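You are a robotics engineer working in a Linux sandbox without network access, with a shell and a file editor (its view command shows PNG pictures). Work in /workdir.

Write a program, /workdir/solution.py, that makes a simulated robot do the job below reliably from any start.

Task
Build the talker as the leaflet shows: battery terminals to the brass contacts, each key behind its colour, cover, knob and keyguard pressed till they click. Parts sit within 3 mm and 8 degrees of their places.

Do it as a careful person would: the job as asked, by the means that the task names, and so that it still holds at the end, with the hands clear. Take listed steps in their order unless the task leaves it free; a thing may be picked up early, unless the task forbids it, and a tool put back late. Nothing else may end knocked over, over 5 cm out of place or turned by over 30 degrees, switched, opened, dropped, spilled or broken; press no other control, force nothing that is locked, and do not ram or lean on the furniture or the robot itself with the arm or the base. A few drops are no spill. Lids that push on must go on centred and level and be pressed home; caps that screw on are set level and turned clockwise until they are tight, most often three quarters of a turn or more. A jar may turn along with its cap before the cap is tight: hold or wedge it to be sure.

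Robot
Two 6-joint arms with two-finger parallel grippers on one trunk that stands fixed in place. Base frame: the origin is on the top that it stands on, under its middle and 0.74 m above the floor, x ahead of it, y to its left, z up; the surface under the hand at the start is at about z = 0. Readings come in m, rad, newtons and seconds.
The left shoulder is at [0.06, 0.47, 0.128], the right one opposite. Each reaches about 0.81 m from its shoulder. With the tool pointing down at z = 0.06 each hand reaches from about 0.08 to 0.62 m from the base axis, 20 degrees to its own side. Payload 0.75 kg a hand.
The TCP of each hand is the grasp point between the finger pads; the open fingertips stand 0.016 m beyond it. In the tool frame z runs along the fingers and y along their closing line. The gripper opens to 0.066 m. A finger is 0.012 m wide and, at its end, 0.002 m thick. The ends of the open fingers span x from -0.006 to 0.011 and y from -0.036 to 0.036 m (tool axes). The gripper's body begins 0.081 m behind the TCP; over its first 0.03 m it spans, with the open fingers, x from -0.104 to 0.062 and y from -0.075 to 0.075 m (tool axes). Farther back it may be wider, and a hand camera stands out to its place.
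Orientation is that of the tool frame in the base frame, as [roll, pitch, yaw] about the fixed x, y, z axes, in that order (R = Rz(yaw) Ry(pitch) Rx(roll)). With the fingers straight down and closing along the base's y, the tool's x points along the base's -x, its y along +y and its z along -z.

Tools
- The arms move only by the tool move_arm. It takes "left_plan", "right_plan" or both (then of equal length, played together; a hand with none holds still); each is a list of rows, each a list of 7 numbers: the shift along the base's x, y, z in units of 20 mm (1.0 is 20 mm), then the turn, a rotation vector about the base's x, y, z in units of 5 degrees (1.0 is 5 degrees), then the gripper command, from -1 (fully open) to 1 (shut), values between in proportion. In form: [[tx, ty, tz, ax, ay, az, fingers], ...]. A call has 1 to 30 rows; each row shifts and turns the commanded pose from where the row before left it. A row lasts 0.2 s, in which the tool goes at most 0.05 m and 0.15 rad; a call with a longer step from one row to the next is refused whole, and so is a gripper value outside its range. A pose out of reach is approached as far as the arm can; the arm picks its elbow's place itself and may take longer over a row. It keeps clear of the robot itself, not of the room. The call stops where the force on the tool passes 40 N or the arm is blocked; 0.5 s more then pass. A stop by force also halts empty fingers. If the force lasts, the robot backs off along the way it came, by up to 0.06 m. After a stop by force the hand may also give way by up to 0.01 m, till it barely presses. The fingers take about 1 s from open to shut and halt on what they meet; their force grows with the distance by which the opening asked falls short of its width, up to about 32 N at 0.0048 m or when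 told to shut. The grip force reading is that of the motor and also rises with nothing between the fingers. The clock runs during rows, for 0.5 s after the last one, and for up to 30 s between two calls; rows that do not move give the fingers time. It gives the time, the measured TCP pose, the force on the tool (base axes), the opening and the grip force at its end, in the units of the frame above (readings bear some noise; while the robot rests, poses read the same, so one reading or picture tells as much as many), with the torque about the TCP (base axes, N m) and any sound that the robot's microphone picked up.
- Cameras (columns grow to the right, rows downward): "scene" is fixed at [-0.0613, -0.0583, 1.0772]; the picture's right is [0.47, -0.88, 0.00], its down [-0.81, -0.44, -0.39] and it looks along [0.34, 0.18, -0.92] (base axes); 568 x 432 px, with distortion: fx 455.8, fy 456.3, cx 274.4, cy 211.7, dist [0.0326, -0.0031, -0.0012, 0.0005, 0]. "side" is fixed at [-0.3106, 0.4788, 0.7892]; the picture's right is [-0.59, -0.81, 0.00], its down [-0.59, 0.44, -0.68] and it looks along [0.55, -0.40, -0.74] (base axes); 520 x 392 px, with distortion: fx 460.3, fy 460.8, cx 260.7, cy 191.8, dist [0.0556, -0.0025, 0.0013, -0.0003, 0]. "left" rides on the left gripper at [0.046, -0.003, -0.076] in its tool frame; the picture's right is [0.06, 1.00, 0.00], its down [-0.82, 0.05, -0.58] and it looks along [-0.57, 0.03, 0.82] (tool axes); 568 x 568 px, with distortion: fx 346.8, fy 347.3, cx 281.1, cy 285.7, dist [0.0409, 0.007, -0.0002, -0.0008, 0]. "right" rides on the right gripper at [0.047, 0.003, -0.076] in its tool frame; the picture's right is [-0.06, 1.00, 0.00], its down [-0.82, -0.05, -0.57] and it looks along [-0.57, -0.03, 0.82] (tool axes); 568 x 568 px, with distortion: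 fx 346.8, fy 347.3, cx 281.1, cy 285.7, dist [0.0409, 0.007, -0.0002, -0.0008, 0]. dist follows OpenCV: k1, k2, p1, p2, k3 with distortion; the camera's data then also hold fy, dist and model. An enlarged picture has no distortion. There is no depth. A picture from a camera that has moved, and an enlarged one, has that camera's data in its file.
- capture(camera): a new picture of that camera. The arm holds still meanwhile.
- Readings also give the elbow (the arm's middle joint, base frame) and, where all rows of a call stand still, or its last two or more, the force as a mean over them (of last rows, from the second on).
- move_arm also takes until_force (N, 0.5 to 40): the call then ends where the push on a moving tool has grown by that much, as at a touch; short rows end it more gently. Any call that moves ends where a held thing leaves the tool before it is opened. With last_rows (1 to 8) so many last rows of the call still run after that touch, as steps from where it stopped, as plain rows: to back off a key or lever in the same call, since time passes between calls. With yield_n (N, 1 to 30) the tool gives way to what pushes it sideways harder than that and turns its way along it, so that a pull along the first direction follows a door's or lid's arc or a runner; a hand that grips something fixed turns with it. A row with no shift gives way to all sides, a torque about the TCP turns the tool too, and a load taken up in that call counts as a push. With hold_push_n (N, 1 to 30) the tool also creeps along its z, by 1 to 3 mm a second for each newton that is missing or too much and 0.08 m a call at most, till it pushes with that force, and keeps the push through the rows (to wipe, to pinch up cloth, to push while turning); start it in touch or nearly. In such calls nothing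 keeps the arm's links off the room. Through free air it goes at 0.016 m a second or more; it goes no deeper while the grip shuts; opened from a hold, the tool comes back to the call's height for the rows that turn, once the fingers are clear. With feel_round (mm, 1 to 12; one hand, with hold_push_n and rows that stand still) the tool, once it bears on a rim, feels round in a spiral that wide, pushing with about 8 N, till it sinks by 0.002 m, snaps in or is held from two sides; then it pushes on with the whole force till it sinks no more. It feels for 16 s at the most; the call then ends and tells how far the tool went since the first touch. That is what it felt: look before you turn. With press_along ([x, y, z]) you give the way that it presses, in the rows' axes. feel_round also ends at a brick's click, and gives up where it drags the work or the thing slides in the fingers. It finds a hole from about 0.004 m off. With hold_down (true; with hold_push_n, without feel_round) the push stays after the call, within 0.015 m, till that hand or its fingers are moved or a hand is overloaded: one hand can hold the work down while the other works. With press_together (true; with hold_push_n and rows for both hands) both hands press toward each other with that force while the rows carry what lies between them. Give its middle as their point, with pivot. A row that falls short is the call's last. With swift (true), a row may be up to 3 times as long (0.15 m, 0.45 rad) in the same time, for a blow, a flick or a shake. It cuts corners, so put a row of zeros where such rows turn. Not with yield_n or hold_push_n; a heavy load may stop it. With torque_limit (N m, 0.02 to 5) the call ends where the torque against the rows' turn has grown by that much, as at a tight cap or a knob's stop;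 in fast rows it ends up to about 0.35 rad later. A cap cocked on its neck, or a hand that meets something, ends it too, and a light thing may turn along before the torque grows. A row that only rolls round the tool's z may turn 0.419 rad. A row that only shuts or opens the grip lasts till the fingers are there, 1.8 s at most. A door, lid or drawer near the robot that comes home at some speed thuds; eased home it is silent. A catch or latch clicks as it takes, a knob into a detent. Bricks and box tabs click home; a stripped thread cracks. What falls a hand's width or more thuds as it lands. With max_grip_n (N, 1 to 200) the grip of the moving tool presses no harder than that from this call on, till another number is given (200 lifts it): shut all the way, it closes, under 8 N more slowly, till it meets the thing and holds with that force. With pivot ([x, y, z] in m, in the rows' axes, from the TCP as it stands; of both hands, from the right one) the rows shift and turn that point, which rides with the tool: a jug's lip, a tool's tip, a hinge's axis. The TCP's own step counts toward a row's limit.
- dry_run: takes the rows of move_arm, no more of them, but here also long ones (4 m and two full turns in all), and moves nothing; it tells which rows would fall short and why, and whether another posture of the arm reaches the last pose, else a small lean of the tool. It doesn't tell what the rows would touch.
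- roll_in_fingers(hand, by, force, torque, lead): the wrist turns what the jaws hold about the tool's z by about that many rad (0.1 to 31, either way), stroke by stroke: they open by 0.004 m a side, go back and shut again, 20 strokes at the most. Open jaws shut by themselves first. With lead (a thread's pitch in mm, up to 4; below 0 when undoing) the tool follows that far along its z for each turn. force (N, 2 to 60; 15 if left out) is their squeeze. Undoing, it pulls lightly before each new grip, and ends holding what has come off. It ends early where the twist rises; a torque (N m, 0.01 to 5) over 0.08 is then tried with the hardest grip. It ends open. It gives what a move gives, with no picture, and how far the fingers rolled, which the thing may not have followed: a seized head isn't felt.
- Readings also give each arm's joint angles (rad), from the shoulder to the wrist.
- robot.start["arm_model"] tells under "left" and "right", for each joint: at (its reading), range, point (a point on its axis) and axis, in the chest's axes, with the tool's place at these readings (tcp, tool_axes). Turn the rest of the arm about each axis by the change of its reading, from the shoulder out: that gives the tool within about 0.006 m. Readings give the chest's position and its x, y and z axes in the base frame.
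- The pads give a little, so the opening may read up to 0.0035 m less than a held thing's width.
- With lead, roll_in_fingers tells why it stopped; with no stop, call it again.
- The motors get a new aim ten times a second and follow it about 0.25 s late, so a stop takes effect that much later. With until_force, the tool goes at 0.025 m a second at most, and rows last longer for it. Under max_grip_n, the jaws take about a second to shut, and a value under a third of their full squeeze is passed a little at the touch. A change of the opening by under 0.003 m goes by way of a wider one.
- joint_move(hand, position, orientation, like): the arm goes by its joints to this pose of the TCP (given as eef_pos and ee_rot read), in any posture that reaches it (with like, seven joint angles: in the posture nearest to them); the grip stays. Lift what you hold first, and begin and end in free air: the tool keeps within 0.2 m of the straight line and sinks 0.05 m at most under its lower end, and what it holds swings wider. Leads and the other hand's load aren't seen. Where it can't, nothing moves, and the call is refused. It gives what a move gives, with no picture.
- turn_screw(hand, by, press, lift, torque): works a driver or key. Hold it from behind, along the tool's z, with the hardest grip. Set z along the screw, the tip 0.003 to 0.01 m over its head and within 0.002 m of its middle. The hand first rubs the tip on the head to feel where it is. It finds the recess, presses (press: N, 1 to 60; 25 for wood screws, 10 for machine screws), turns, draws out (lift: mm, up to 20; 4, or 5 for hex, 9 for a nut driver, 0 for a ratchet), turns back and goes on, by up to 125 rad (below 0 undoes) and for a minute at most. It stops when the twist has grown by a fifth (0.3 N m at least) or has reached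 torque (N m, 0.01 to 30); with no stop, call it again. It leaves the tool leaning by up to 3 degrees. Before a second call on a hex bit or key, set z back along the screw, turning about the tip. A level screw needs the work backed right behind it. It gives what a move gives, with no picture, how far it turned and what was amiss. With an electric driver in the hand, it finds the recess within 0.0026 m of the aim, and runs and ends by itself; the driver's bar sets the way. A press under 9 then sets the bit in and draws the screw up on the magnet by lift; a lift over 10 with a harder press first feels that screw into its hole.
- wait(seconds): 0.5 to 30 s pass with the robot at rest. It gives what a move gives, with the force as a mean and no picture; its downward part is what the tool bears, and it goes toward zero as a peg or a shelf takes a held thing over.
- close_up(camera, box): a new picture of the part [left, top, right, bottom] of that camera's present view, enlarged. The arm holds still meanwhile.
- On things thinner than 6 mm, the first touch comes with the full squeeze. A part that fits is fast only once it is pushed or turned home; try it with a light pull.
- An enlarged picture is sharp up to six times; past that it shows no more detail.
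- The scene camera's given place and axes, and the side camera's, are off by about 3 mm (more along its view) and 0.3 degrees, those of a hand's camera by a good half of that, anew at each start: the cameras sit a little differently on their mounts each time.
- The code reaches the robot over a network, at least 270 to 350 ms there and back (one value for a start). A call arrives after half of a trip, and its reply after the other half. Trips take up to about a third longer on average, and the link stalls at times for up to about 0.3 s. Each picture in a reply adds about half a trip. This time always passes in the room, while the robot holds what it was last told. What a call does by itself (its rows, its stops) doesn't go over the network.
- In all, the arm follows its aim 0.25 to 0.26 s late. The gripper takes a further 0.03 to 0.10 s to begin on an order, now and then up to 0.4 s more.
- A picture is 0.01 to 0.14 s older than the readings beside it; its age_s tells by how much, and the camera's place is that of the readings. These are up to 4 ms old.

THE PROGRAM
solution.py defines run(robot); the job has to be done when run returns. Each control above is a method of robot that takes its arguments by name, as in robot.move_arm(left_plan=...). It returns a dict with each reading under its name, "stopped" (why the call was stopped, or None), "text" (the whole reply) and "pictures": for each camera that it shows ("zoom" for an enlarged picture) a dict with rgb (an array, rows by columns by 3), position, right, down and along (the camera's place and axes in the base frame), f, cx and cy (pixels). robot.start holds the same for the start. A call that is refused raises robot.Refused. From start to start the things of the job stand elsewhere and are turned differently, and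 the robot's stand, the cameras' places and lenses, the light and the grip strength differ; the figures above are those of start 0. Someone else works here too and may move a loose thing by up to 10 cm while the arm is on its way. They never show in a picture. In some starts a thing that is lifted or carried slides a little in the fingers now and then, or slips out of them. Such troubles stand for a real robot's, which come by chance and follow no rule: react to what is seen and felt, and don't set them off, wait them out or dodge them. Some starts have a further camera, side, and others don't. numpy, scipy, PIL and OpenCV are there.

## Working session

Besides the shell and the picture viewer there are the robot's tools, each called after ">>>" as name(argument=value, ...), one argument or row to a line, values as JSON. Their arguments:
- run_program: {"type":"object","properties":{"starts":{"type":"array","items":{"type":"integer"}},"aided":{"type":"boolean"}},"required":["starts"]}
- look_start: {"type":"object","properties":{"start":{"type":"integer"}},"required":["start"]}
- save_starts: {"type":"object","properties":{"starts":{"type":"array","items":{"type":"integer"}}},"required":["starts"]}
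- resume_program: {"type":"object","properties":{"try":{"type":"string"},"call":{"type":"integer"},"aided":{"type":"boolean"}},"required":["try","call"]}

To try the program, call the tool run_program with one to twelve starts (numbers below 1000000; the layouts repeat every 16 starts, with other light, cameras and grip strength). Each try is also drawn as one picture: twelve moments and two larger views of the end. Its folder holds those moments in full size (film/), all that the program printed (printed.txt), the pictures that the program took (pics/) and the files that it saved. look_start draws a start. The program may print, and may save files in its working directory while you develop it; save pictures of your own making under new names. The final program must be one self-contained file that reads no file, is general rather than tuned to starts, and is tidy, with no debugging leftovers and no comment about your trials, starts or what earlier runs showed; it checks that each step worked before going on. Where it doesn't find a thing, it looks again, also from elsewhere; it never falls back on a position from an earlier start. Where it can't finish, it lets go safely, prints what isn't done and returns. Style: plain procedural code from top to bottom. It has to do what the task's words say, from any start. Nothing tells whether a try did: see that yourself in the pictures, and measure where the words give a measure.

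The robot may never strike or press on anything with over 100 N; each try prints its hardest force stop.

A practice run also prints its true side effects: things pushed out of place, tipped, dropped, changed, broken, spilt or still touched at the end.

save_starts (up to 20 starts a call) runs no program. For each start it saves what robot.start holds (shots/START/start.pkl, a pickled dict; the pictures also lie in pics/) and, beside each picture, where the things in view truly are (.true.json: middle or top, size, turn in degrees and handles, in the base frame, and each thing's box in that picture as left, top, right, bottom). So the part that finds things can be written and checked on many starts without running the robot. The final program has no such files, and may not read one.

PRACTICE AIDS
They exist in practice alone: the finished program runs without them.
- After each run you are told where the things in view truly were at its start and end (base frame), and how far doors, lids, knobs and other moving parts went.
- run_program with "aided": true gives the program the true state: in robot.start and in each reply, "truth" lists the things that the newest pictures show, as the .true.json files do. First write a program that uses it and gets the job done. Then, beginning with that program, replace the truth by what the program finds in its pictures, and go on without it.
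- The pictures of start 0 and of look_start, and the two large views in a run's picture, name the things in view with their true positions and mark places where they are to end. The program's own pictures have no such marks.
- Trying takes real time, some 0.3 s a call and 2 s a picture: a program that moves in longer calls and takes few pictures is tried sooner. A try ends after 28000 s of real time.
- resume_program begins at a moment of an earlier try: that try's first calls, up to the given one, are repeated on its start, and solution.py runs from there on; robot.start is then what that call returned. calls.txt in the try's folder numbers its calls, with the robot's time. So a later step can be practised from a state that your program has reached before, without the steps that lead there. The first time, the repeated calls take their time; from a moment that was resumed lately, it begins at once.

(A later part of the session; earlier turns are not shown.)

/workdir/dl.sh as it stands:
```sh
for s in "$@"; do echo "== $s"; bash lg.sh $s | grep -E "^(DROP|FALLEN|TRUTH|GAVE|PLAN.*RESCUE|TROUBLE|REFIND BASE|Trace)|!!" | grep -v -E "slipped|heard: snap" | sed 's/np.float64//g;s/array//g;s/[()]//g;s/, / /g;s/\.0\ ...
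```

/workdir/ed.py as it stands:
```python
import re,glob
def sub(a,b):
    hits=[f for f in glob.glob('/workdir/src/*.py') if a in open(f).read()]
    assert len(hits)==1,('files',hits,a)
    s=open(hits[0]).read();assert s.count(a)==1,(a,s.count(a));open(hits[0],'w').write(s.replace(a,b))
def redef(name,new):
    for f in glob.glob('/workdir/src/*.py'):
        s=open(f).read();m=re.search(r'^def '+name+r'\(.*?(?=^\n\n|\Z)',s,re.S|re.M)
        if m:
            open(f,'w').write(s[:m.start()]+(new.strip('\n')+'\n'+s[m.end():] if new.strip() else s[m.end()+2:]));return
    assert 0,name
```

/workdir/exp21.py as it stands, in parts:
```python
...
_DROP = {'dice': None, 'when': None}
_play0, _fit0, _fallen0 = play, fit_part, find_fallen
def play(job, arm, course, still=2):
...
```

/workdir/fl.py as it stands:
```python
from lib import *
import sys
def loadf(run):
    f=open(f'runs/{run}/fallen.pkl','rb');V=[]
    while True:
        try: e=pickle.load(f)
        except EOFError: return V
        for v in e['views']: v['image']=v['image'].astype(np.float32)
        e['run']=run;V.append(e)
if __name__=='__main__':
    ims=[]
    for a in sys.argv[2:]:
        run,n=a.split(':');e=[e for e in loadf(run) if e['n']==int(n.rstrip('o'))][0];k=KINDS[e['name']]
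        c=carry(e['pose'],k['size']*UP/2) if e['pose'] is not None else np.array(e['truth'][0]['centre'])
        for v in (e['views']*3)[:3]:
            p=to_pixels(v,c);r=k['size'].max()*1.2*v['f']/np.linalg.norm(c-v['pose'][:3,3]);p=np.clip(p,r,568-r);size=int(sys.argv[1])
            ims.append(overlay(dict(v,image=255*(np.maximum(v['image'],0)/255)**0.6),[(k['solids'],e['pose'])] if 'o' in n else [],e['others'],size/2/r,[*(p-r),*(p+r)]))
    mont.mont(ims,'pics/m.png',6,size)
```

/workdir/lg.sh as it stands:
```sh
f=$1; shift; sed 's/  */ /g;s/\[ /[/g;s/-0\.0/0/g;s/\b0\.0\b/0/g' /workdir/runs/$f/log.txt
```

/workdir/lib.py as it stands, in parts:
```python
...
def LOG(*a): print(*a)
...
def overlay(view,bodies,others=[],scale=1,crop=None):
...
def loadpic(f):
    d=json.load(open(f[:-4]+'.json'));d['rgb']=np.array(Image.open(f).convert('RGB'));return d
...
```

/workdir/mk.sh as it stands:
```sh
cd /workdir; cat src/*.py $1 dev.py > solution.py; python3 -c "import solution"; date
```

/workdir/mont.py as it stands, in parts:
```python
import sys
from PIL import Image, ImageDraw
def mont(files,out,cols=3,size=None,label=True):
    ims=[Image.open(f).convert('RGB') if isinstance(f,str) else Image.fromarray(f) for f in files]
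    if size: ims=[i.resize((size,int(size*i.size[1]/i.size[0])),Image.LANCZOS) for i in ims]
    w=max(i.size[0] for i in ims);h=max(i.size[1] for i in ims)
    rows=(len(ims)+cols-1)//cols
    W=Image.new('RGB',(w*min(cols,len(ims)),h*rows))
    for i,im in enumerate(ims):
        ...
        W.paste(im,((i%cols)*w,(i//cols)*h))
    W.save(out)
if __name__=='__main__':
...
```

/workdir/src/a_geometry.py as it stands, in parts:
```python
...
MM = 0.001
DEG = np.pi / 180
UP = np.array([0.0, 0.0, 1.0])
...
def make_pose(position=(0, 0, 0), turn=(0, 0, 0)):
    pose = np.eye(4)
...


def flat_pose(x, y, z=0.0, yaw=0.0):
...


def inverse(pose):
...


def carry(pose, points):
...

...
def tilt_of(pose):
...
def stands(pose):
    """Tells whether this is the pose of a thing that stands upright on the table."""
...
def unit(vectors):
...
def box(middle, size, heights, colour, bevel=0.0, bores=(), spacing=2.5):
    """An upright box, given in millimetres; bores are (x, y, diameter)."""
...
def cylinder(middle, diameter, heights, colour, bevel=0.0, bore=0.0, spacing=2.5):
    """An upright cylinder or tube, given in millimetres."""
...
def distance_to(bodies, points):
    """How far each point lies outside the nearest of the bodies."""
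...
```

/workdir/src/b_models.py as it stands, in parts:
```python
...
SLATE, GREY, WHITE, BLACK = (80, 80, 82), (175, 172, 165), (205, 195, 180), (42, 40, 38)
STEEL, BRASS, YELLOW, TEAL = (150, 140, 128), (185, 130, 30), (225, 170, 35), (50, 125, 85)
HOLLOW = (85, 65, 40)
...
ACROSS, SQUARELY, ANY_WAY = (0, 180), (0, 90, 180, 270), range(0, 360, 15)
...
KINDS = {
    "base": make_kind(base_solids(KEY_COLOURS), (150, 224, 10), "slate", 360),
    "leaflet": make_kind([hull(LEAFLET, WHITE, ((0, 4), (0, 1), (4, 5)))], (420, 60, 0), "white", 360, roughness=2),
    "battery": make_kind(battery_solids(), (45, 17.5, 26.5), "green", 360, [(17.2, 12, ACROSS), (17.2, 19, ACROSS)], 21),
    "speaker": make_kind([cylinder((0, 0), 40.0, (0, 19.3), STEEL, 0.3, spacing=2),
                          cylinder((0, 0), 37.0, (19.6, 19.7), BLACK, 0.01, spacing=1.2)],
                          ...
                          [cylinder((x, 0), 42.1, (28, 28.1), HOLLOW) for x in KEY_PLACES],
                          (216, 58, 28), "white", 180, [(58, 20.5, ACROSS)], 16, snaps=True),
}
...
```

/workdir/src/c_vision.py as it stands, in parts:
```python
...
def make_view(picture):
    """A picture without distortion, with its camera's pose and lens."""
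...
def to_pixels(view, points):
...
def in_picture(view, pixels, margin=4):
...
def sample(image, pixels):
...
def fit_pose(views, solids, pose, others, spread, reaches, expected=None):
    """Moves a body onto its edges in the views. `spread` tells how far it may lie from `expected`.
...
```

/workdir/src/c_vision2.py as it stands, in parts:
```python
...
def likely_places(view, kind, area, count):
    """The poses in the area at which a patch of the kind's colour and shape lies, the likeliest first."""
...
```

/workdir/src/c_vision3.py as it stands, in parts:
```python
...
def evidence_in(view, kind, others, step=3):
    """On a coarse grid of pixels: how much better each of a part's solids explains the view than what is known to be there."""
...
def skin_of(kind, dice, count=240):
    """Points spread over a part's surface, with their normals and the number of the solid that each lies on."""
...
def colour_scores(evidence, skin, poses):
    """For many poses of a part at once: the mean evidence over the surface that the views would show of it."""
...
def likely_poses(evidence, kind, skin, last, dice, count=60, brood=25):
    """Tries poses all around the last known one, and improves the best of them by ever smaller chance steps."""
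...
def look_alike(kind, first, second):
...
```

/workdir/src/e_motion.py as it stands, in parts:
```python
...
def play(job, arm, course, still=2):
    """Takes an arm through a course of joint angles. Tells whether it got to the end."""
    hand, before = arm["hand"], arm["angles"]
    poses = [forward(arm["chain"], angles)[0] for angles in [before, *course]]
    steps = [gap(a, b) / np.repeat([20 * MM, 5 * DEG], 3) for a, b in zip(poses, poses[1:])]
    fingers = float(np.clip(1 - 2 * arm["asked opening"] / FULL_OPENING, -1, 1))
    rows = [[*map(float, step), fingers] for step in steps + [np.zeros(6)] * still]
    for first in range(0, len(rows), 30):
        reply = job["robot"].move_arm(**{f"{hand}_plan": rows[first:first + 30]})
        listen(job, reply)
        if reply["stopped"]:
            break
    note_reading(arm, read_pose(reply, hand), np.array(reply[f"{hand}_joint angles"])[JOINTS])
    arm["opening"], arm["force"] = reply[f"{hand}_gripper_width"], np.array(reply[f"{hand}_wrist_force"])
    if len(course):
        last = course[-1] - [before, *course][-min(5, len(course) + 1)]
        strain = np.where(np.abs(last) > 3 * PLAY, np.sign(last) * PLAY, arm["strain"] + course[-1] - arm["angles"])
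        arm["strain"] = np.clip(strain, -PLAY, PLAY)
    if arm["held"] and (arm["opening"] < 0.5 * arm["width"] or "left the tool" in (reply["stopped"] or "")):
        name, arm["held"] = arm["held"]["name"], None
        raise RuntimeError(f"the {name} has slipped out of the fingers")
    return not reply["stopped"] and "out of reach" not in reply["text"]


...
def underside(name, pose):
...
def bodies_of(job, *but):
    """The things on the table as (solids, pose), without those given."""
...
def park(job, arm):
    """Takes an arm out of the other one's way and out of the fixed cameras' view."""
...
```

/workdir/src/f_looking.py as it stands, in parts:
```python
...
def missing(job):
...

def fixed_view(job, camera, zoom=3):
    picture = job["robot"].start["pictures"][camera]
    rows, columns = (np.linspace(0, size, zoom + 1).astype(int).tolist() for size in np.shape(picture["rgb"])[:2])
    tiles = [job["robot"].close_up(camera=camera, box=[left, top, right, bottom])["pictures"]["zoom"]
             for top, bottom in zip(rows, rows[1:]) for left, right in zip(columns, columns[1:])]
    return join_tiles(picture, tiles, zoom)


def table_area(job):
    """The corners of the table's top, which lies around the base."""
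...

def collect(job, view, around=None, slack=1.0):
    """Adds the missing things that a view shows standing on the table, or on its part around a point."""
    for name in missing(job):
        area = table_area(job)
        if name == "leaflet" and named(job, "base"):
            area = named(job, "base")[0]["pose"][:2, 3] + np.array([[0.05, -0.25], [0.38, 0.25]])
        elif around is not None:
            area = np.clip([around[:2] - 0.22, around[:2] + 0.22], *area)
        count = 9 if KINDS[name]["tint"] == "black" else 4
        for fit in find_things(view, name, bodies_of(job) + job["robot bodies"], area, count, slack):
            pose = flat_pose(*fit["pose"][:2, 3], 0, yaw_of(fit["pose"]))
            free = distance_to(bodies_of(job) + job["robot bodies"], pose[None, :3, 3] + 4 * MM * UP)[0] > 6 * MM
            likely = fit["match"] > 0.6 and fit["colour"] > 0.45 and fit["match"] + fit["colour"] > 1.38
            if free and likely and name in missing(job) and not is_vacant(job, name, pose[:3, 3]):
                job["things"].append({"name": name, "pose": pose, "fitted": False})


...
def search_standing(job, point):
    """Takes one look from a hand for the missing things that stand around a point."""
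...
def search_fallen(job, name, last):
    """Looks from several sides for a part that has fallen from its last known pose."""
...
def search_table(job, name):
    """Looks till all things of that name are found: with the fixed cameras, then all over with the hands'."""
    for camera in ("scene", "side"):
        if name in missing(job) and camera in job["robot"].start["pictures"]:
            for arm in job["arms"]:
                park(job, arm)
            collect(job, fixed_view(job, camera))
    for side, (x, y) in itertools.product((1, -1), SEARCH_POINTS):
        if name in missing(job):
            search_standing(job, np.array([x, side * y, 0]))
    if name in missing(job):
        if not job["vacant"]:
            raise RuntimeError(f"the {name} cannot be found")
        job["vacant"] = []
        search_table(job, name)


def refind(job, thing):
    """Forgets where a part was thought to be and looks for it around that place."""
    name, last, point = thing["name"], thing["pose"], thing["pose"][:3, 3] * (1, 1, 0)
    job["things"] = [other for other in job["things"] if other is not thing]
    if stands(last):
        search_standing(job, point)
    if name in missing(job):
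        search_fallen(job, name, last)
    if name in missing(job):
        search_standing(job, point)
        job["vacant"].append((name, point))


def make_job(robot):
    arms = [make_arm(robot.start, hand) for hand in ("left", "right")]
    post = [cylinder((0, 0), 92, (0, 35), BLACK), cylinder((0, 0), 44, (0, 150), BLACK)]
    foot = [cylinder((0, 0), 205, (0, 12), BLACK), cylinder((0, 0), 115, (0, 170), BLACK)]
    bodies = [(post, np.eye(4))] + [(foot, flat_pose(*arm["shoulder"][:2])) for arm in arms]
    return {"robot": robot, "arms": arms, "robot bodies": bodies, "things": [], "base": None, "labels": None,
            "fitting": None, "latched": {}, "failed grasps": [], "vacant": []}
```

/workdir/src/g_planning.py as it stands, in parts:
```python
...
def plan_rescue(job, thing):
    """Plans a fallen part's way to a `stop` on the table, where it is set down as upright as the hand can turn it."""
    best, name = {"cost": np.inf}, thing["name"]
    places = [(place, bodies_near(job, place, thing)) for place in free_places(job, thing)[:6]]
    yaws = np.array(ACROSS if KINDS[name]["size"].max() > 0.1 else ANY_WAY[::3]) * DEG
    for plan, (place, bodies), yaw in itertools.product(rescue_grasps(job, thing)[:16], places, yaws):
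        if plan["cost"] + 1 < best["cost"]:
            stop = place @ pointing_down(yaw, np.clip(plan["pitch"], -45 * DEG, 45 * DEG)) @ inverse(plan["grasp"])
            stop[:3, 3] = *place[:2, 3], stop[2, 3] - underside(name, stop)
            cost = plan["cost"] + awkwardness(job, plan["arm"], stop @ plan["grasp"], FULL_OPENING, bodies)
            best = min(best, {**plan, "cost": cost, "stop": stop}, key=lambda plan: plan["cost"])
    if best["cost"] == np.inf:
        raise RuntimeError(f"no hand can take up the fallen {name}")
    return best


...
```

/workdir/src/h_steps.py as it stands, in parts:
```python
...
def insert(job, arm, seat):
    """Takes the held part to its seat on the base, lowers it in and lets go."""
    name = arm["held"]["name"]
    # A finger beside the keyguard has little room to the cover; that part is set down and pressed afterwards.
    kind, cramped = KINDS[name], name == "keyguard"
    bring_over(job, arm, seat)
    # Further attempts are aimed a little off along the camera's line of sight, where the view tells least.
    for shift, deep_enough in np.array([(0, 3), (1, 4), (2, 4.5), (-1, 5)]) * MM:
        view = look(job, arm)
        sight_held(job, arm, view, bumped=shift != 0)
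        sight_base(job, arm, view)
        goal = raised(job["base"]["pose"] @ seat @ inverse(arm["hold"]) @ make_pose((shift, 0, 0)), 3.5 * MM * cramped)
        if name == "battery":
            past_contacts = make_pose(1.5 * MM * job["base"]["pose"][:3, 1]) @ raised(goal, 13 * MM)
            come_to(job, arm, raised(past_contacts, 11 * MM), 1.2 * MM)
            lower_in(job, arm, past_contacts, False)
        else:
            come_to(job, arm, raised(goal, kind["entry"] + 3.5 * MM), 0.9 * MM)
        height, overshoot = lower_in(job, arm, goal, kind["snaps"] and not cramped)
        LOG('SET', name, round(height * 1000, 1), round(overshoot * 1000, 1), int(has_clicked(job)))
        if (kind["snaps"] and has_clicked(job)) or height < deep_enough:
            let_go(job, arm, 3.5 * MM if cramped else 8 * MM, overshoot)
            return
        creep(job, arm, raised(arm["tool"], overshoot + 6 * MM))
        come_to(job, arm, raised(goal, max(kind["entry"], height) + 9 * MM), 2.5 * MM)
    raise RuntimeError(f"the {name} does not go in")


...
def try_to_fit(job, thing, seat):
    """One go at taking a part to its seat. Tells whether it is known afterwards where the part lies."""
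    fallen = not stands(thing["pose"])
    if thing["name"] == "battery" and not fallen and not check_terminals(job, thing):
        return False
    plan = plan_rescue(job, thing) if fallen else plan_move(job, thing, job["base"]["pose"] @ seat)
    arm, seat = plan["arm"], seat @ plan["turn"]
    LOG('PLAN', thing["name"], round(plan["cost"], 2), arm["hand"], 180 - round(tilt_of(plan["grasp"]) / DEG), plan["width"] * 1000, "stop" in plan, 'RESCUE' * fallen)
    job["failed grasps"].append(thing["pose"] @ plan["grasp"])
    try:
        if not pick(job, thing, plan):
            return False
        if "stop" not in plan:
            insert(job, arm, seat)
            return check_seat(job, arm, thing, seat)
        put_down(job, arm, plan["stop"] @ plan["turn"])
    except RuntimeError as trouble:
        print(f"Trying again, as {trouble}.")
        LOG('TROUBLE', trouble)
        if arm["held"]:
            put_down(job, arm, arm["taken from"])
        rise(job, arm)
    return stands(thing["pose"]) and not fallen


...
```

```bash
cd /workdir && cat > e1.py <<'EOF'
from ed import *
sub('(50, 125, 85)','(60, 122, 80)')
sub('[(58, 20.5, ACROSS)], 16','[(58, 17, ACROSS)], 13')
sub('3.5 * MM * cramped)','7 * MM * cramped)')
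sub('''    fingers = float(np.clip''','''    counts = [int(max(np.linalg.norm(step[:3]) / 2.4, np.linalg.norm(step[3:]) / 1.65)) + 1 for step in steps]
    steps = [step / count for step, count in zip(steps, counts) for _ in range(count)]
    fingers = float(np.clip''')
redef('find_fallen','''
def bore_sign(views, pose):
    """Above zero where the views show the dark bore in the underside of a knob so posed, below zero where they don't."""
    spots = [[(radius * np.cos(angle), radius * np.sin(angle), 0) for angle in np.array(ANY_WAY) * DEG]
             for radius in np.arange(9) * MM]
    sign = 0.0
    for view in views:
        pixels = to_pixels(view, carry(pose, spots))
        if unit(carry(inverse(pose), view["pose"][:3, 3]))[2] < -0.4 and in_picture(view, pixels).all():
            light = sample(view["colours"], pixels).mean(-1)
            sign += 0.65 - light[:6].min() / np.median(light)
    return sign


def find_fallen(views, kind, others, last):
    """The pose of a part that lies any way up near its last known one, from several views of the place; or None."""
    dice = np.random.default_rng(0)
    evidence, skin = [evidence_in(view, kind, others) for view in views], skin_of(kind, dice)
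    guesses, fits = [], []
    for pose in likely_poses(evidence, kind, skin, last, dice):
        if len(guesses) < 12 and not any(look_alike(kind, pose, other) for other in guesses):
            guesses.append(pose)
            fit = fit_pose(views, kind["solids"], pose, others, [5 * MM] * 3 + [15 * DEG] * 3, (12, 8, 8, 5, 5, 3, 2))
            fits.append({**fit, "colour": colour_scores(evidence, skin, fit["pose"][None])[0]})
    best = max(fits, key=lambda fit: fit["match"] + fit["colour"] + 0.03 * fit["pose"][2, 2])
    pose, other_way_up = best["pose"], best["pose"] @ make_pose(kind["size"] * UP, (np.pi, 0, 0))
    LOG('FALLEN', [f'{f["match"]:.2f} {f["colour"]:.2f} {tilt_of(f["pose"]) / DEG:.0f}' for f in sorted(fits, key=lambda fit: -fit["match"] - fit["colour"])[:2]], [round(float(bore_sign(views, p)), 2) for p in (pose, other_way_up) if kind is KINDS["knob"]])
    if best["match"] < 0.5 or best["colour"] < 0.1:
        return None
    if kind is KINDS["knob"]:
        return max(pose, other_way_up, key=lambda option: bore_sign(views, option))
    return other_way_up if kind is KINDS["battery"] and pose[2, 2] < 0 else pose
''')
sub('''            free = distance_to(bodies_of(job) + job["robot bodies"], pose[None, :3, 3] + 4 * MM * UP)[0] > 6 * MM
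''','')
sub('if free and likely and name','if likely and is_clear(job, pose) and name')
sub('''def collect(job''','''def is_clear(job, pose):
    """Tells whether no known thing stands at a place."""
    return distance_to(bodies_of(job) + job["robot bodies"], pose[None, :3, 3] + 4 * MM * UP)[0] > 6 * MM


def collect(job''')
sub('''def fixed_view(job, camera, zoom=3):
''','''def fixed_view(job, camera, zoom=3):
    for arm in job["arms"]:
        park(job, arm)
''')
sub('''            for arm in job["arms"]:
                park(job, arm)
            collect(job, fixed''','''            collect(job, fixed''')
redef('refind','''
def refind(job, thing):
    """Forgets where a part was thought to be and looks for it around that place, and where it may have rolled to."""
    name, last, point = thing["name"], thing["pose"], thing["pose"][:3, 3] * (1, 1, 0)
    job["things"] = [other for other in job["things"] if other is not thing]
    if stands(last):
        search_standing(job, point)
    if name in missing(job):
        search_fallen(job, name, last)
    if name in missing(job) and stands(last):
        job["vacant"].append((name, point))
    elif name in missing(job):
        patches = likely_places(fixed_view(job, "scene"), KINDS[name], table_area(job), 12)
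        for patch in [patch for patch in patches if is_clear(job, patch)][:3]:
            if name in missing(job):
                search_fallen(job, name, patch)
''')
sub('''cylinder((0, 0), 44, (0, 150), BLACK)]''','''cylinder((0, 0), 44, (0, 150), BLACK),
            box((-50, 0), (100, 80), (0, 20), BLACK)]''')
sub('''    """Plans a fallen part's way to a `stop` on the table, where it is set down as upright as the hand can turn it."""''',
'''    """Plans a fallen part's way to a `stop` on the table, where it is set down as upright as the hand can turn it.

    The stop lies a little above the table: the part counts as fallen till it has been seen to stand.
    """''')
sub('stop[2, 3] - underside(name, stop)','stop[2, 3] - underside(name, stop) + MM')
sub('return stands(thing["pose"]) and not fallen','return stands(thing["pose"])')
EOF
python3 e1.py; cat > t23.py <<'EOF'
from fl import *
for run in sys.argv[2:]:
  for e in loadf(run):
    if e['name'].split()[-1] in sys.argv[1]:
        print(run,e['n'],e['name'],end=' ');p=find_fallen(e['views'],KINDS[e['name']],e['others'],e['last'])
        if p is not None: print('    ->',round(tilt_of(p)/DEG))
EOF
python3 t23.py knob,battery 025_start{0,1,2,3}; python3 - <<'EOF'
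from lib import *
v=make_view(loadpic('runs/025_start1/pics/421_left.png'));mont.mont([overlay(v,[(KINDS['knob']['solids'],flat_pose(-.067,-.021))])],'pics/m.png',1,480)
EOF
```

```text
025_start0 55 battery FALLEN ['0.79 0.35 0', '0.80 0.34 180'] []
    -> 0
025_start0 230 knob FALLEN ['0.90 0.39 4', '0.90 0.39 4'] [0.0, -0.98]
    -> 4
025_start1 53 battery FALLEN ['0.77 0.34 179', '0.77 0.34 179'] []
    -> 1
025_start1 252 knob FALLEN ['0.77 0.35 6', '0.73 0.30 6'] [0.0, 0.89]
    -> 174
025_start2 52 battery FALLEN ['0.85 0.28 0', '0.85 0.28 1'] []
    -> 0
025_start3 66 battery FALLEN ['0.80 0.31 179', '0.81 0.28 1'] []
    -> 1
025_start3 174 knob FALLEN ['0.97 0.45 179', '0.79 0.52 7'] [1.82, 0.0]
    -> 179
025_start3 203 knob FALLEN ['0.91 0.46 85', '0.91 0.46 85'] [0.0, -0.52]
    -> 85Traceback (most recent call last):
  File "<stdin>", line 2, in <module>
  File "/workdir/lib.py", line 40, in loadpic
    d=json.load(open(f[:-4]+'.json'));d['rgb']=np.array(Image.open(f).convert('RGB'));return d
                ~~~~^^^^^^^^^^^^^^^^
FileNotFoundError: [Errno 2] No such file or directory: 'runs/025_start1/pics/421_left.json'
```

View /workdir/pics/m.png

```text
The path /workdir/pics/m.png does not exist. Please provide a valid path.
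```

```bash
cd /workdir && bash mk.sh exp21.py
```

```text
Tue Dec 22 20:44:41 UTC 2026
```

>>> run_program(
  starts=[4,7,9,11,14],
  aided=true,
)

```text
start 4: the program ran to its end; ended at 367 s after 140 calls; force stops 0; side effects: none; picture: runs/026_start4/film.png
truly, at the start (base frame, m): block battery middle [0.261, 0.178, 0.013], turned -49.0 degrees; small speaker middle [0.483, 0.142, 0.01], turned -154.0 degrees; key switch middle [0.059, 0.258, 0.013], turned -66.0 degrees; blue key middle [0.334, -0.354, 0.013], turned -77.0 degrees; key switch middle [0.359, 0.379, 0.013], turned -122.0 degrees; green key middle [0.358, -0.48, 0.013], turned -140.0 degrees; key switch middle [0.094, 0.013, 0.013], turned 103.0 degrees; red key middle [0.269, -0.223, 0.013], turned -91.0 degrees; speaker cover middle [0.37, 0.218, 0.017], turned -96.0 degrees; volume knob middle [0.113, 0.272, 0.01], turned -64.0 degrees; keyguard middle [0.45, -0.301, 0.014], turned -80.0 degrees; talker base middle [0.317, -0.03, 0.028], turned -90.0 degrees
truly, at the end (base frame, m): block battery middle [0.359, 0.028, 0.023], turned -90.0 degrees; small speaker middle [0.359, -0.047, 0.02], turned -170.0 degrees; key switch middle [0.059, 0.258, 0.013], turned -66.0 degrees; blue key middle [0.334, -0.354, 0.013], turned -77.0 degrees; key switch middle [0.359, 0.379, 0.013], turned -122.0 degrees; green key middle [0.358, -0.48, 0.013], turned -140.0 degrees; key switch middle [0.094, 0.013, 0.013], turned 103.0 degrees; red key middle [0.269, -0.223, 0.013], turned -91.0 degrees; speaker cover middle [0.359, -0.03, 0.027], turned -90.0 degrees; volume knob middle [0.317, -0.023, 0.021], turned -90.0 degrees; keyguard middle [0.45, -0.301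, 0.014], turned -80.0 degrees
Trying again, as the knob has slipped out of the fingers.
The talker is not finished: no hand can take up the fallen knob. Not fitted: blue key, green key, red key, keyguard, switch, knob.

start 7: the program ran to its end; ended at 1477 s after 571 calls; force stops 0; side effects: none; picture: runs/026_start7/film.png
truly, at the start (base frame, m): block battery middle [0.118, 0.119, 0.013], turned -104.0 degrees; small speaker middle [0.517, 0.33, 0.01], turned -179.0 degrees; key switch middle [0.263, -0.135, 0.013], turned -40.0 degrees; blue key middle [0.179, -0.251, 0.013], turned -118.0 degrees; key switch middle [0.171, 0.104, 0.013], turned 128.0 degrees; green key middle [0.28, -0.365, 0.013], turned -95.0 degrees; key switch middle [0.433, 0.052, 0.013], turned -164.0 degrees; red key middle [0.196, -0.166, 0.013], turned 90.0 degrees; speaker cover middle [0.413, 0.321, 0.017], turned -88.0 degrees; volume knob middle [0.19, 0.302, 0.01], turned -82.0 degrees; keyguard middle [0.378, -0.287, 0.014], turned -77.0 degrees; talker base middle [0.317, 0.02, 0.028], turned -90.0 degrees; leaflet middle [0.579, 0.014, 0.133], turned -86.0 degrees
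truly, at the end (base frame, m): block battery middle [0.359, 0.077, 0.023], turned -90.0 degrees; small speaker middle [0.359, 0.001, 0.02], turned 132.0 degrees; key switch middle [0.293, -0.049, 0.023], turned 0.0 degrees; blue key middle [0.293, 0.088, 0.041], turned -40.0 degrees; key switch middle [0.293, 0.087, 0.023], turned 90.0 degrees; green key middle [0.292, 0.019, 0.041], turned -60.0 degrees; key switch middle [0.293, 0.019, 0.023], turned -180.0 degrees; red key middle [0.293, -0.049, 0.041], turned 75.0 degrees; speaker cover middle [0.359, 0.019, 0.027], turned -90.0 degrees; volume knob middle [0.359, -0.055, 0.054], turned 113.0 degrees; keyguard middle [0.293, 0.019, 0.024], turned -90.0 degrees
Trying again, as the speaker has slipped out of the fingers.
Trying again, as the switch has slipped out of the fingers.
Trying again, as the blue key has slipped out of the fingers.
Trying again, as the green key has slipped out of the fingers.
The talker is built.

start 9: the program ran to its end; ended at 1484 s after 568 calls; force stops 0; side effects: none; picture: runs/026_start9/film.png
truly, at the start (base frame, m): block battery middle [0.14, 0.088, 0.013], turned -70.0 degrees; small speaker middle [0.408, -0.035, 0.01], turned -39.0 degrees; key switch middle [0.254, 0.271, 0.013], turned 52.0 degrees; blue key middle [0.169, -0.332, 0.013], turned -176.0 degrees; key switch middle [0.1, 0.162, 0.013], turned 38.0 degrees; green key middle [0.193, -0.42, 0.013], turned -65.0 degrees; key switch middle [0.257, 0.176, 0.013], turned -23.0 degrees; red key middle [0.12, -0.23, 0.013], turned -93.0 degrees; speaker cover middle [0.403, 0.231, 0.017], turned -105.0 degrees; volume knob middle [0.061, 0.297, 0.01], turned -3.0 degrees;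 keyguard middle [0.351, -0.29, 0.014], turned -107.0 degrees; talker base middle [0.267, -0.03, 0.028], turned -90.0 degrees; leaflet middle [0.575, -0.078, 0.133], turned -90.0 degrees
truly, at the end (base frame, m): block battery middle [0.309, 0.028, 0.023], turned -90.0 degrees; small speaker middle [0.309, -0.048, 0.02], turned -25.0 degrees; key switch middle [0.243, 0.039, 0.023], turned 0.0 degrees; blue key middle [0.243, 0.039, 0.041], turned -64.0 degrees; key switch middle [0.243, -0.098, 0.023], turned 0.0 degrees; green key middle [0.242, -0.03, 0.041], turned 106.0 degrees; key switch middle [0.242, -0.03, 0.023], turned -90.0 degrees; red key middle [0.243, -0.098, 0.041], turned -123.0 degrees; speaker cover middle [0.309, -0.03, 0.027], turned -90.0 degrees; volume knob middle [0.308, -0.104, 0.054], turned 58.0 degrees; keyguard middle [0.424, -0.197, 0.014], turned -103.0 degrees
Trying again, as the battery has slipped out of the fingers.
Trying again, as the knob has slipped out of the fingers.
Trying again, as the blue key has slipped out of the fingers.
Trying again, as the green key has slipped out of the fingers.
Trying again, as the keyguard has slipped out of the fingers.
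The talker is not finished: no hand can take the keyguard to its place. Not fitted: keyguard.

start 11: the program ran to its end; ended at 1445 s after 541 calls; force stops 0; side effects: none; picture: runs/026_start11/film.png
truly, at the start (base frame, m): block battery middle [0.065, 0.081, 0.013], turned -55.0 degrees; small speaker middle [0.219, 0.192, 0.01], turned -120.0 degrees; key switch middle [0.113, 0.203, 0.013], turned 142.0 degrees; blue key middle [0.13, -0.25, 0.013], turned -95.0 degrees; key switch middle [0.333, -0.066, 0.013], turned 85.0 degrees; green key middle [0.122, -0.319, 0.013], turned -11.0 degrees; key switch middle [0.227, 0.287, 0.013], turned -87.0 degrees; red key middle [0.076, -0.177, 0.013], turned -122.0 degrees; speaker cover middle [0.319, 0.296, 0.017], turned -99.0 degrees; volume knob middle [0.164, 0.305, 0.01], turned 145.0 degrees; keyguard middle [0.301, -0.253, 0.014], turned 108.0 degrees; leaflet middle [0.499, 0.022, 0.133], turned -87.0 degrees; talker base middle [0.217, 0.02, 0.028], turned -90.0 degrees
truly, at the end (base frame, m): block battery middle [0.258, 0.078, 0.023], turned -90.0 degrees; small speaker middle [0.258, 0.003, 0.02], turned -99.0 degrees; key switch middle [0.192, 0.021, 0.023], turned -90.0 degrees; blue key middle [0.192, 0.089, 0.041], turned 69.0 degrees; key switch middle [0.192, -0.048, 0.023], turned 90.0 degrees; green key middle [0.192, 0.021, 0.041], turned 97.0 degrees; key switch middle [0.193, 0.089, 0.023], turned -90.0 degrees; red key middle [0.192, -0.048, 0.041], turned -121.0 degrees; speaker cover middle [0.258, 0.021, 0.027], turned -90.0 degrees; volume knob middle [0.258, -0.053, 0.054], turned -21.0 degrees; keyguard middle [0.192, 0.021, 0.024], turned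 90.0 degrees
Trying again, as the battery has slipped out of the fingers.
Trying again, as the speaker has slipped out of the fingers.
Trying again, as the cover has slipped out of the fingers.
Trying again, as the switch has slipped out of the fingers.
Trying again, as the green key has slipped out of the fingers.
Trying again, as the red key has slipped out of the fingers.
The talker is built.

start 14: the program ran to its end; ended at 1524 s after 585 calls; force stops 0; side effects: none; picture: runs/026_start14/film.png
truly, at the start (base frame, m): block battery middle [0.231, 0.202, 0.013], turned 116.0 degrees; small speaker middle [0.399, 0.034, 0.01], turned -38.0 degrees; key switch middle [0.268, 0.341, 0.013], turned 143.0 degrees; blue key middle [0.111, -0.281, 0.013], turned -60.0 degrees; key switch middle [0.23, 0.288, 0.013], turned 158.0 degrees; green key middle [0.313, -0.521, 0.013], turned 114.0 degrees; key switch middle [0.134, 0.054, 0.013], turned -2.0 degrees; red key middle [0.228, -0.219, 0.013], turned -94.0 degrees; speaker cover middle [0.369, 0.28, 0.017], turned -99.0 degrees; volume knob middle [0.106, 0.315, 0.01], turned -53.0 degrees; keyguard middle [0.37, -0.304, 0.014], turned -114.0 degrees; talker base middle [0.267, -0.03, 0.028], turned -90.0 degrees; leaflet middle [0.555, 0.074, 0.133], turned -92.0 degrees
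truly, at the end (base frame, m): block battery middle [0.308, 0.028, 0.023], turned -90.0 degrees; small speaker middle [0.308, -0.049, 0.02], turned -12.0 degrees; key switch middle [0.242, 0.037, 0.023], turned 90.0 degrees; blue key middle [0.242, 0.037, 0.041], turned -4.0 degrees; key switch middle [0.242, -0.031, 0.023], turned -90.0 degrees; green key middle [0.242, -0.031, 0.041], turned 174.0 degrees; key switch middle [0.242, -0.099, 0.023], turned 90.0 degrees; red key middle [0.242, -0.099, 0.041], turned -147.0 degrees; speaker cover middle [0.308, -0.03, 0.027], turned -90.0 degrees; volume knob middle [0.308, -0.104, 0.054], turned -162.0 degrees; keyguard middle [0.242, -0.03, 0.024], turned -90.0 degrees
Trying again, as the battery has slipped out of the fingers.
Trying again, as the speaker has slipped out of the fingers.
Trying again, as the cover has slipped out of the fingers.
Trying again, as the knob has slipped out of the fingers.
Trying again, as the switch has slipped out of the fingers.
Trying again, as the blue key has slipped out of the fingers.
Trying again, as the red key has slipped out of the fingers.
Trying again, as the keyguard has slipped out of the fingers.
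The talker is built.
```

```bash
cd /workdir; bash dl.sh 026_start{4,7,9,11,14}; for f in runs/026*/log.txt; do grep -h -E "^(SET|SEATED) keyguard" $f | sed 's/keyguard//;s/  */ /g;s/SEATED//;s/SET//' | tr '\n' ' '; echo; done | grep .
```

```text
== 026_start4

DROP 127 knob [349 -102.9 65.7] | FALLEN ['0.54 0.33 38' '0.56 0.26 37'] [0 0] | TRUTH 139 [[317 -23 21] -90] mine [310.6 -29.2 18.9] | GAVE UP knob no hand can take up the fallen knob
== 026_start7

DROP 89 speaker [510.6 335.9 74.5] | FALLEN ['0.83 0.52 1' '0.82 0.53 1'] [] | TRUTH 98 [[499 363 10] 177] mine [494.3 367.3 9.9]
DROP 222 switch [340.6 32.4 91.6] | FALLEN ['0.90 0.45 1' '0.91 0.43 1'] [] | TRUTH 231 [[293 -48 23] 0 [171 104 13] 128 [344 32 57] -179] mine [341 36.9 51.7] | PLAN switch 1.16 left 0 21.800000000000004 True RESCUE | FALLEN ['0.00 0.29 114' '0.00 0.29 123'] [] | TRUTH 254 [[293 -48 23] 0 [171 104 13] 128 [177 -5 13] -180] mine None | FALLEN ['0.99 0.18 0' '0.98 0.17 0'] [] | TRUTH 270 [[293 -48 23] 0 [171 104 13] 128 [177 -5 13] -180] mine [173.6 -0.2 8.5]
DROP 343 blue key [210.2 -98.6 81.6] | FALLEN ['0.96 0.16 1' '0.58 0.05 139'] [] | TRUTH 352 [[220 -101 13] -82] mine [217.2 -95.9 13.3]
DROP 392 green key [316.6 -55.5 75.8] | FALLEN ['0.55 0.42 84' '0.47 0.42 96'] [] | TRUTH 401 [[314 -73 35] -73] mine [314.9 -65.8 32.8] | PLAN green key 17.73 right 60 46.3 True RESCUE | FALLEN ['0.79 0.32 177' '0.80 0.30 177'] [] | TRUTH 426 [[108 -115 13] 66] mine [105 -111.7 15.7] | PLAN green key 75.65 right 135 46.300000000000004 True RESCUE | FALLEN ['0.63 0.19 100' '0.48 0.19 80'] [] | TRUTH 452 [[94 -142 21] -55] mine [91.9 -137.5 24.3] | PLAN green key 22.13 right 60 46.3 True RESCUE | FALLEN ['0.87 0.25 0' '0.63 0.20 18'] [] | TRUTH 477 [[100 -130 13] -25] mine [96.5 -126.2 14.7]
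== 026_start9

DROP 48 battery [254.6 44 84.4] | FALLEN ['0.79 0.44 179' '0.79 0.43 179'] [] | TRUTH 57 [[250 41 29] -83] mine [252.6 47.3 29.5] | PLAN battery 0.93 left 0 17.1 True RESCUE | FALLEN ['0.88 0.31 180' '0.88 0.31 180'] [] | TRUTH 79 [[125 -3 13] 0] mine [126.4 1.5 13.6]
DROP 174 knob [64.6 296.6 87.8] |  !! 175 move_arm None ['heard: thud'] | FALLEN ['0.89 0.18 178' '0.75 0.17 12'] [1.73 0] | TRUTH 183 [[23 319 10] 108] mine [26.6 323.9 11.4] | PLAN knob 83.65 left 150 22.29877727685092 True RESCUE | FALLEN ['0.94 0.49 87' '0.76 0.50 95'] [0 -0.2] | TRUTH 207 [[118 74 11] 71] mine [121.3 78.4 11.2] | PLAN knob 19.4 left 60 22.29510924148905 True RESCUE | FALLEN ['0.98 0.36 3' '0.98 0.35 3'] [0 -0.94] | TRUTH 231 [[124 70 10] 117] mine [127 74.6 9.7]
DROP 348 blue key [173.3 -325.9 86] | FALLEN ['0.91 0.29 2' '0.91 0.30 2'] [] | TRUTH 357 [[174 -332 13] 179] mine [176.2 -327.1 12.6]
DROP 396 green key [284.1 -266.8 110.4] |  !! 397 move_arm None ['heard: thud'] | FALLEN ['0.57 0.48 177' '0.57 0.47 177'] [] | TRUTH 405 [[259 -272 13] -144] mine [262.9 -268 13.4] | PLAN green key 77.21 right 135 46.300000000000004 True RESCUE | FALLEN ['0.67 0.15 101' '0.67 0.14 101'] [] | TRUTH 429 [[90 -88 21] 130] mine [93.4 -84.6 21.1] | PLAN green key 25.01 right 60 46.3 True RESCUE | FALLEN ['0.96 0.21 2' '0.96 0.20 2'] [] | TRUTH 455 [[100 -81 13] 160] mine [103.3 -76.8 13.5]
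DROP 517 keyguard [354.4 -182.2 84.6] | FALLEN ['0.44 0.27 10' '0.13 0.39 16'] [] | TRUTH 526 [[424 -197 14] -103] mine None | FALLEN ['0.00 0.78 18' '0.00 0.77 17'] [] | TRUTH 541 [[424 -197 14] -103] mine None | FALLEN ['0.44 0.37 3' '0.36 0.23 10'] [] | TRUTH 549 [[424 -197 14] -103] mine None | GAVE UP keyguard no hand can take the keyguard to its place
== 026_start11

DROP 48 battery [197.8 108.1 87.7] | FALLEN ['0.63 0.29 22' '0.65 0.27 158'] [] | TRUTH 57 [[193 149 21] 102] mine [196.5 147.5 21.7] | PLAN battery 2.52 left 15 17.100000000000005 True RESCUE | FALLEN ['0.85 0.32 0' '0.85 0.32 0'] [] | TRUTH 82 [[346 23 13] -90] mine [349.5 23.1 13.2]
DROP 124 speaker [260.3 20.7 79.1] | FALLEN ['0.91 0.31 0' '0.91 0.30 0'] [] | TRUTH 133 [[257 21 26] -140] mine [260.2 19.8 26.4] | PLAN speaker 0.81 left 0 39.998573600164384 True RESCUE | FALLEN ['0.84 0.50 1' '0.84 0.47 1'] [] | TRUTH 154 [[345 78 10] -155] mine [348.6 75.8 10.2]
DROP 184 cover [321.3 294.7 58.3] | FALLEN ['0.88 0.66 0' '0.88 0.66 0'] [] | TRUTH 194 [[322 294 17] -102] mine [327.6 292.6 17.1]
DROP 284 switch [145.2 120.2 81.2] | FALLEN ['0.93 0.04 180' '0.80 0.03 154'] [] | TRUTH 292 [[76 177 13] -18 [193 -48 23] 90 [227 287 13] -87] mine None | FALLEN ['0.99 0.23 0' '0.99 0.21 1'] [] | TRUTH 309 [[76 177 13] -18 [193 -48 23] 90 [227 287 13] -87] mine [80.4 176.6 8.7]
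DROP 397 green key [195.3 5 71.2] | FALLEN ['0.74 0.58 97' '0.75 0.44 97'] [] | TRUTH 408 [[182 -10 30] -27] mine [186.6 -10 31.2] | PLAN green key 23.81 right 60 46.3 True RESCUE | FALLEN ['0.99 0.29 1' '0.99 0.29 1'] [] | TRUTH 437 [[174 -175 13] 123] mine [176.5 -175.8 12.9]
DROP 471 red key [93.5 -155.8 84.2] | FALLEN ['0.98 0.37 2' '0.62 0.30 57'] [] | TRUTH 480 [[81 -159 13] -121] mine [84 -159.7 13.1]
== 026_start14

DROP 46 battery [287.1 90.6 84.4] | FALLEN ['0.80 0.36 1' '0.80 0.36 1'] [] | TRUTH 55 [[274 158 13] 1] mine [281.7 147.3 12.9]
DROP 90 speaker [409 24.3 79.5] |  !! 91 move_arm None ['heard: thud'] | FALLEN ['0.79 0.52 1' '0.78 0.53 1'] [] | TRUTH 99 [[399 34 10] -31] mine [408 23.2 8.8]
DROP 136 cover [387.8 205.8 84.2] | FALLEN ['0.87 0.67 0' '0.87 0.67 0'] [] | TRUTH 145 [[382 217 17] -95] mine [390.8 207.3 16.9]
DROP 178 knob [118.1 302.1 90.1] | FALLEN ['0.27 0.51 123' '0.33 0.45 34'] [0 0] | TRUTH 187 [[110 313 10] -56] mine None | FALLEN ['0.38 0.51 13' '0.37 0.38 162'] [0 -0.14] | TRUTH 204 [[110 313 10] -56] mine None | FALLEN ['0.23 02 105' '0.13 01 107'] [-0.53 0] | TRUTH 212 [[110 313 10] -56] mine None | FALLEN ['0.43 0.92 36' '0.43 0.88 107'] [0 -0.12] | TRUTH 216 [[110 313 10] -56] mine None
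DROP 300 switch [239.7 278.8 69.9] | FALLEN ['0.80 0.34 90' '0.80 0.31 90'] [] | TRUTH 310 [[268 341 13] 143 [240 260 11] 159 [243 -98 23] 90] mine [251 254.2 12.9] | PLAN switch 17.81 left 60 21.8 True RESCUE | FALLEN ['0.99 0.25 1' '0.99 0.24 1'] [] | TRUTH 335 [[268 341 13] 143 [216 163 13] -45 [243 -98 23] 90] mine [224.9 151.9 8.1]
DROP 391 blue key [179.5 -140.6 79.3] | FALLEN ['0.99 0.23 2' '0.99 0.22 2'] [] | TRUTH 400 [[160 -124 13] -20] mine [169.2 -134.7 13.3]
DROP 465 red key [236.5 -231 76.5] | FALLEN ['0.99 0.42 1' '0.99 0.40 1'] [] | TRUTH 474 [[227 -220 13] -94] mine [235.8 -230.9 13.1]
DROP 512 keyguard [306 -53.6 81.8] | FALLEN ['0.92 0.12 23' '0.92 0.12 23'] [] | TRUTH 521 [[296 -43 55] -88] mine [305.5 -53.6 55.3] | PLAN keyguard 7.69 right 0 58.10000000000001 True RESCUE | FALLEN ['0.92 0.59 0' '0.92 0.59 0'] [] | TRUTH 545 [[115 -139 14] -90] mine [124.6 -149.6 14.5]
 -1.2 0.0 0  [-0.4 -0.0 1.2 -0.2 0.2 -0.0] 
 -1.7 0.0 0  [ 0.0 -0.1 1.4 -0.1 -0.0 -0.3] 
 -1.4 0.0 0  [-0.1 -0.3 1.2 -0.2 0.0 -0.1] 
```

```bash
cd /workdir && bash lg.sh 026_start9 | sed -n '/^DROP.*keyguard/,$p' | cut -c1-120 | grep -v -E "TRUTH|FALLEN|m 0.00" ; python3 - <<'EOF'
from fl import *
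ims=[]
for run,n in (('026_start9',526),('026_start7',254),('026_start14',187)):
    e=[e for e in loadf(run) if e['n']==n][0];print(e['last'][:3,3])
    for v in (e['views']*3)[:3]: ims.append(overlay(v,e['others']))
mont.mont(ims,'pics/m.png',3,330)
EOF
```

```text
DROP 517 keyguard [354.4 -182.2 84.6]
TROUBLE the keyguard has slipped out of the fingers
REFIND 519 keyguard [354.5 -181.9 84.8]
 travel 520 right [308.8 -229.3 158.9] miss [-0.1 1.0 -2.6 -0.1 1.0 -0.5] q [0.8 -0.2 2.0 0 1.0 0] t 1659
 sight 521 base True m 0.64 n 91 tool [-0.1 0.1 -0.1 0 0 0] thing [0 0 0 0] rest [0 -0.1 0.1 0 0 0]
 travel 522 right [383.4 -241.1 158.9] miss [0.8 -0.2 4.2 0 -2.7 0.3] q [0.5 0.1 1.7 0.3 1.4 -1.6] t 1666
 sight 523 base True m 0.72 n 183 tool [1.1 -0.5 0 0 0 -0.1] thing [0 0 0 0] rest [-0.4 0.6 -0.5 0 -0.1 0]
 travel 525 right [294.3 -155.2 158.9] miss [0.1 1.6 -1.6 1.3 -0.6 0] q [1.1 0.1 1.7 -0.3 1.4 1.6] t 1678
 sight 526 base False m 1.00 n 16 tool [0 0 0 0 0 0] thing [0 0 0 0] rest [0.1 -0.2 0 0 0 0]
 travel 527 right [300.1 -490.1 278.1] miss [-2.7 1.2 -6.6 -2.3 -1.0 0.6] q [-0.1 -0.4 1.8 0 1.8 -0.1] t 1701
 travel 538 right [-29.2 -573.5 158.9] miss [0.8 -0.7 -3.6 0 -0.1 -0.5] q [-2.3 -1.0 2.5 0 1.3 -0.1] t 1722
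 travel 540 right [-104.6 -569.2 158.9] miss [-0.8 0.5 1.5 -0.6 -0.1 0.4] q [-2.8 -0.5 2.3 0.2 1.4 -1.8] t 1730
 travel 543 right [328.9 -225.2 158.9] miss [1.7 1.7 3.1 0.2 -0.2 -0.1] q [0.7 -0.1 2.0 0 1.0 0] t 1755
 sight 544 base True m 0.59 n 73 tool [-0.2 0.4 0.3 0.1 0 0.1] thing [0 0 0 0] rest [0 0 0 0 0 0]
 travel 545 right [403.1 -239.2 158.9] miss [1.8 -0.9 -0.2 -0.4 -1.3 -0.2] q [0.5 0.2 1.6 0.2 1.4 -1.6] t 1762
 sight 546 base True m 0.74 n 144 tool [1.3 -0.1 0.1 -0.1 0.1 -0.1] thing [0 0 0 0] rest [-0.2 0.2 -0.2 0 0 0]
 travel 548 right [316.7 -150.7 158.9] miss [-0.9 1.6 -1.7 1.2 -0.5 -0.3] q [1.0 0.2 1.6 -0.3 1.4 1.5] t 1776
FOUND 549 []
 travel 550 right [300.1 -490.1 278.1] miss [-3.2 2.3 -7.7 -2.4 -1.1 0.5] q [-0.1 -0.4 1.8 0 1.8 -0.1] t 1803
GAVE UP keyguard no hand can take the keyguard to its place
END 1835 308 MB 227
[ 0.35 -0.18  0.08]
[0.17 0.   0.  ]
[0.12 0.3  0.09]
```

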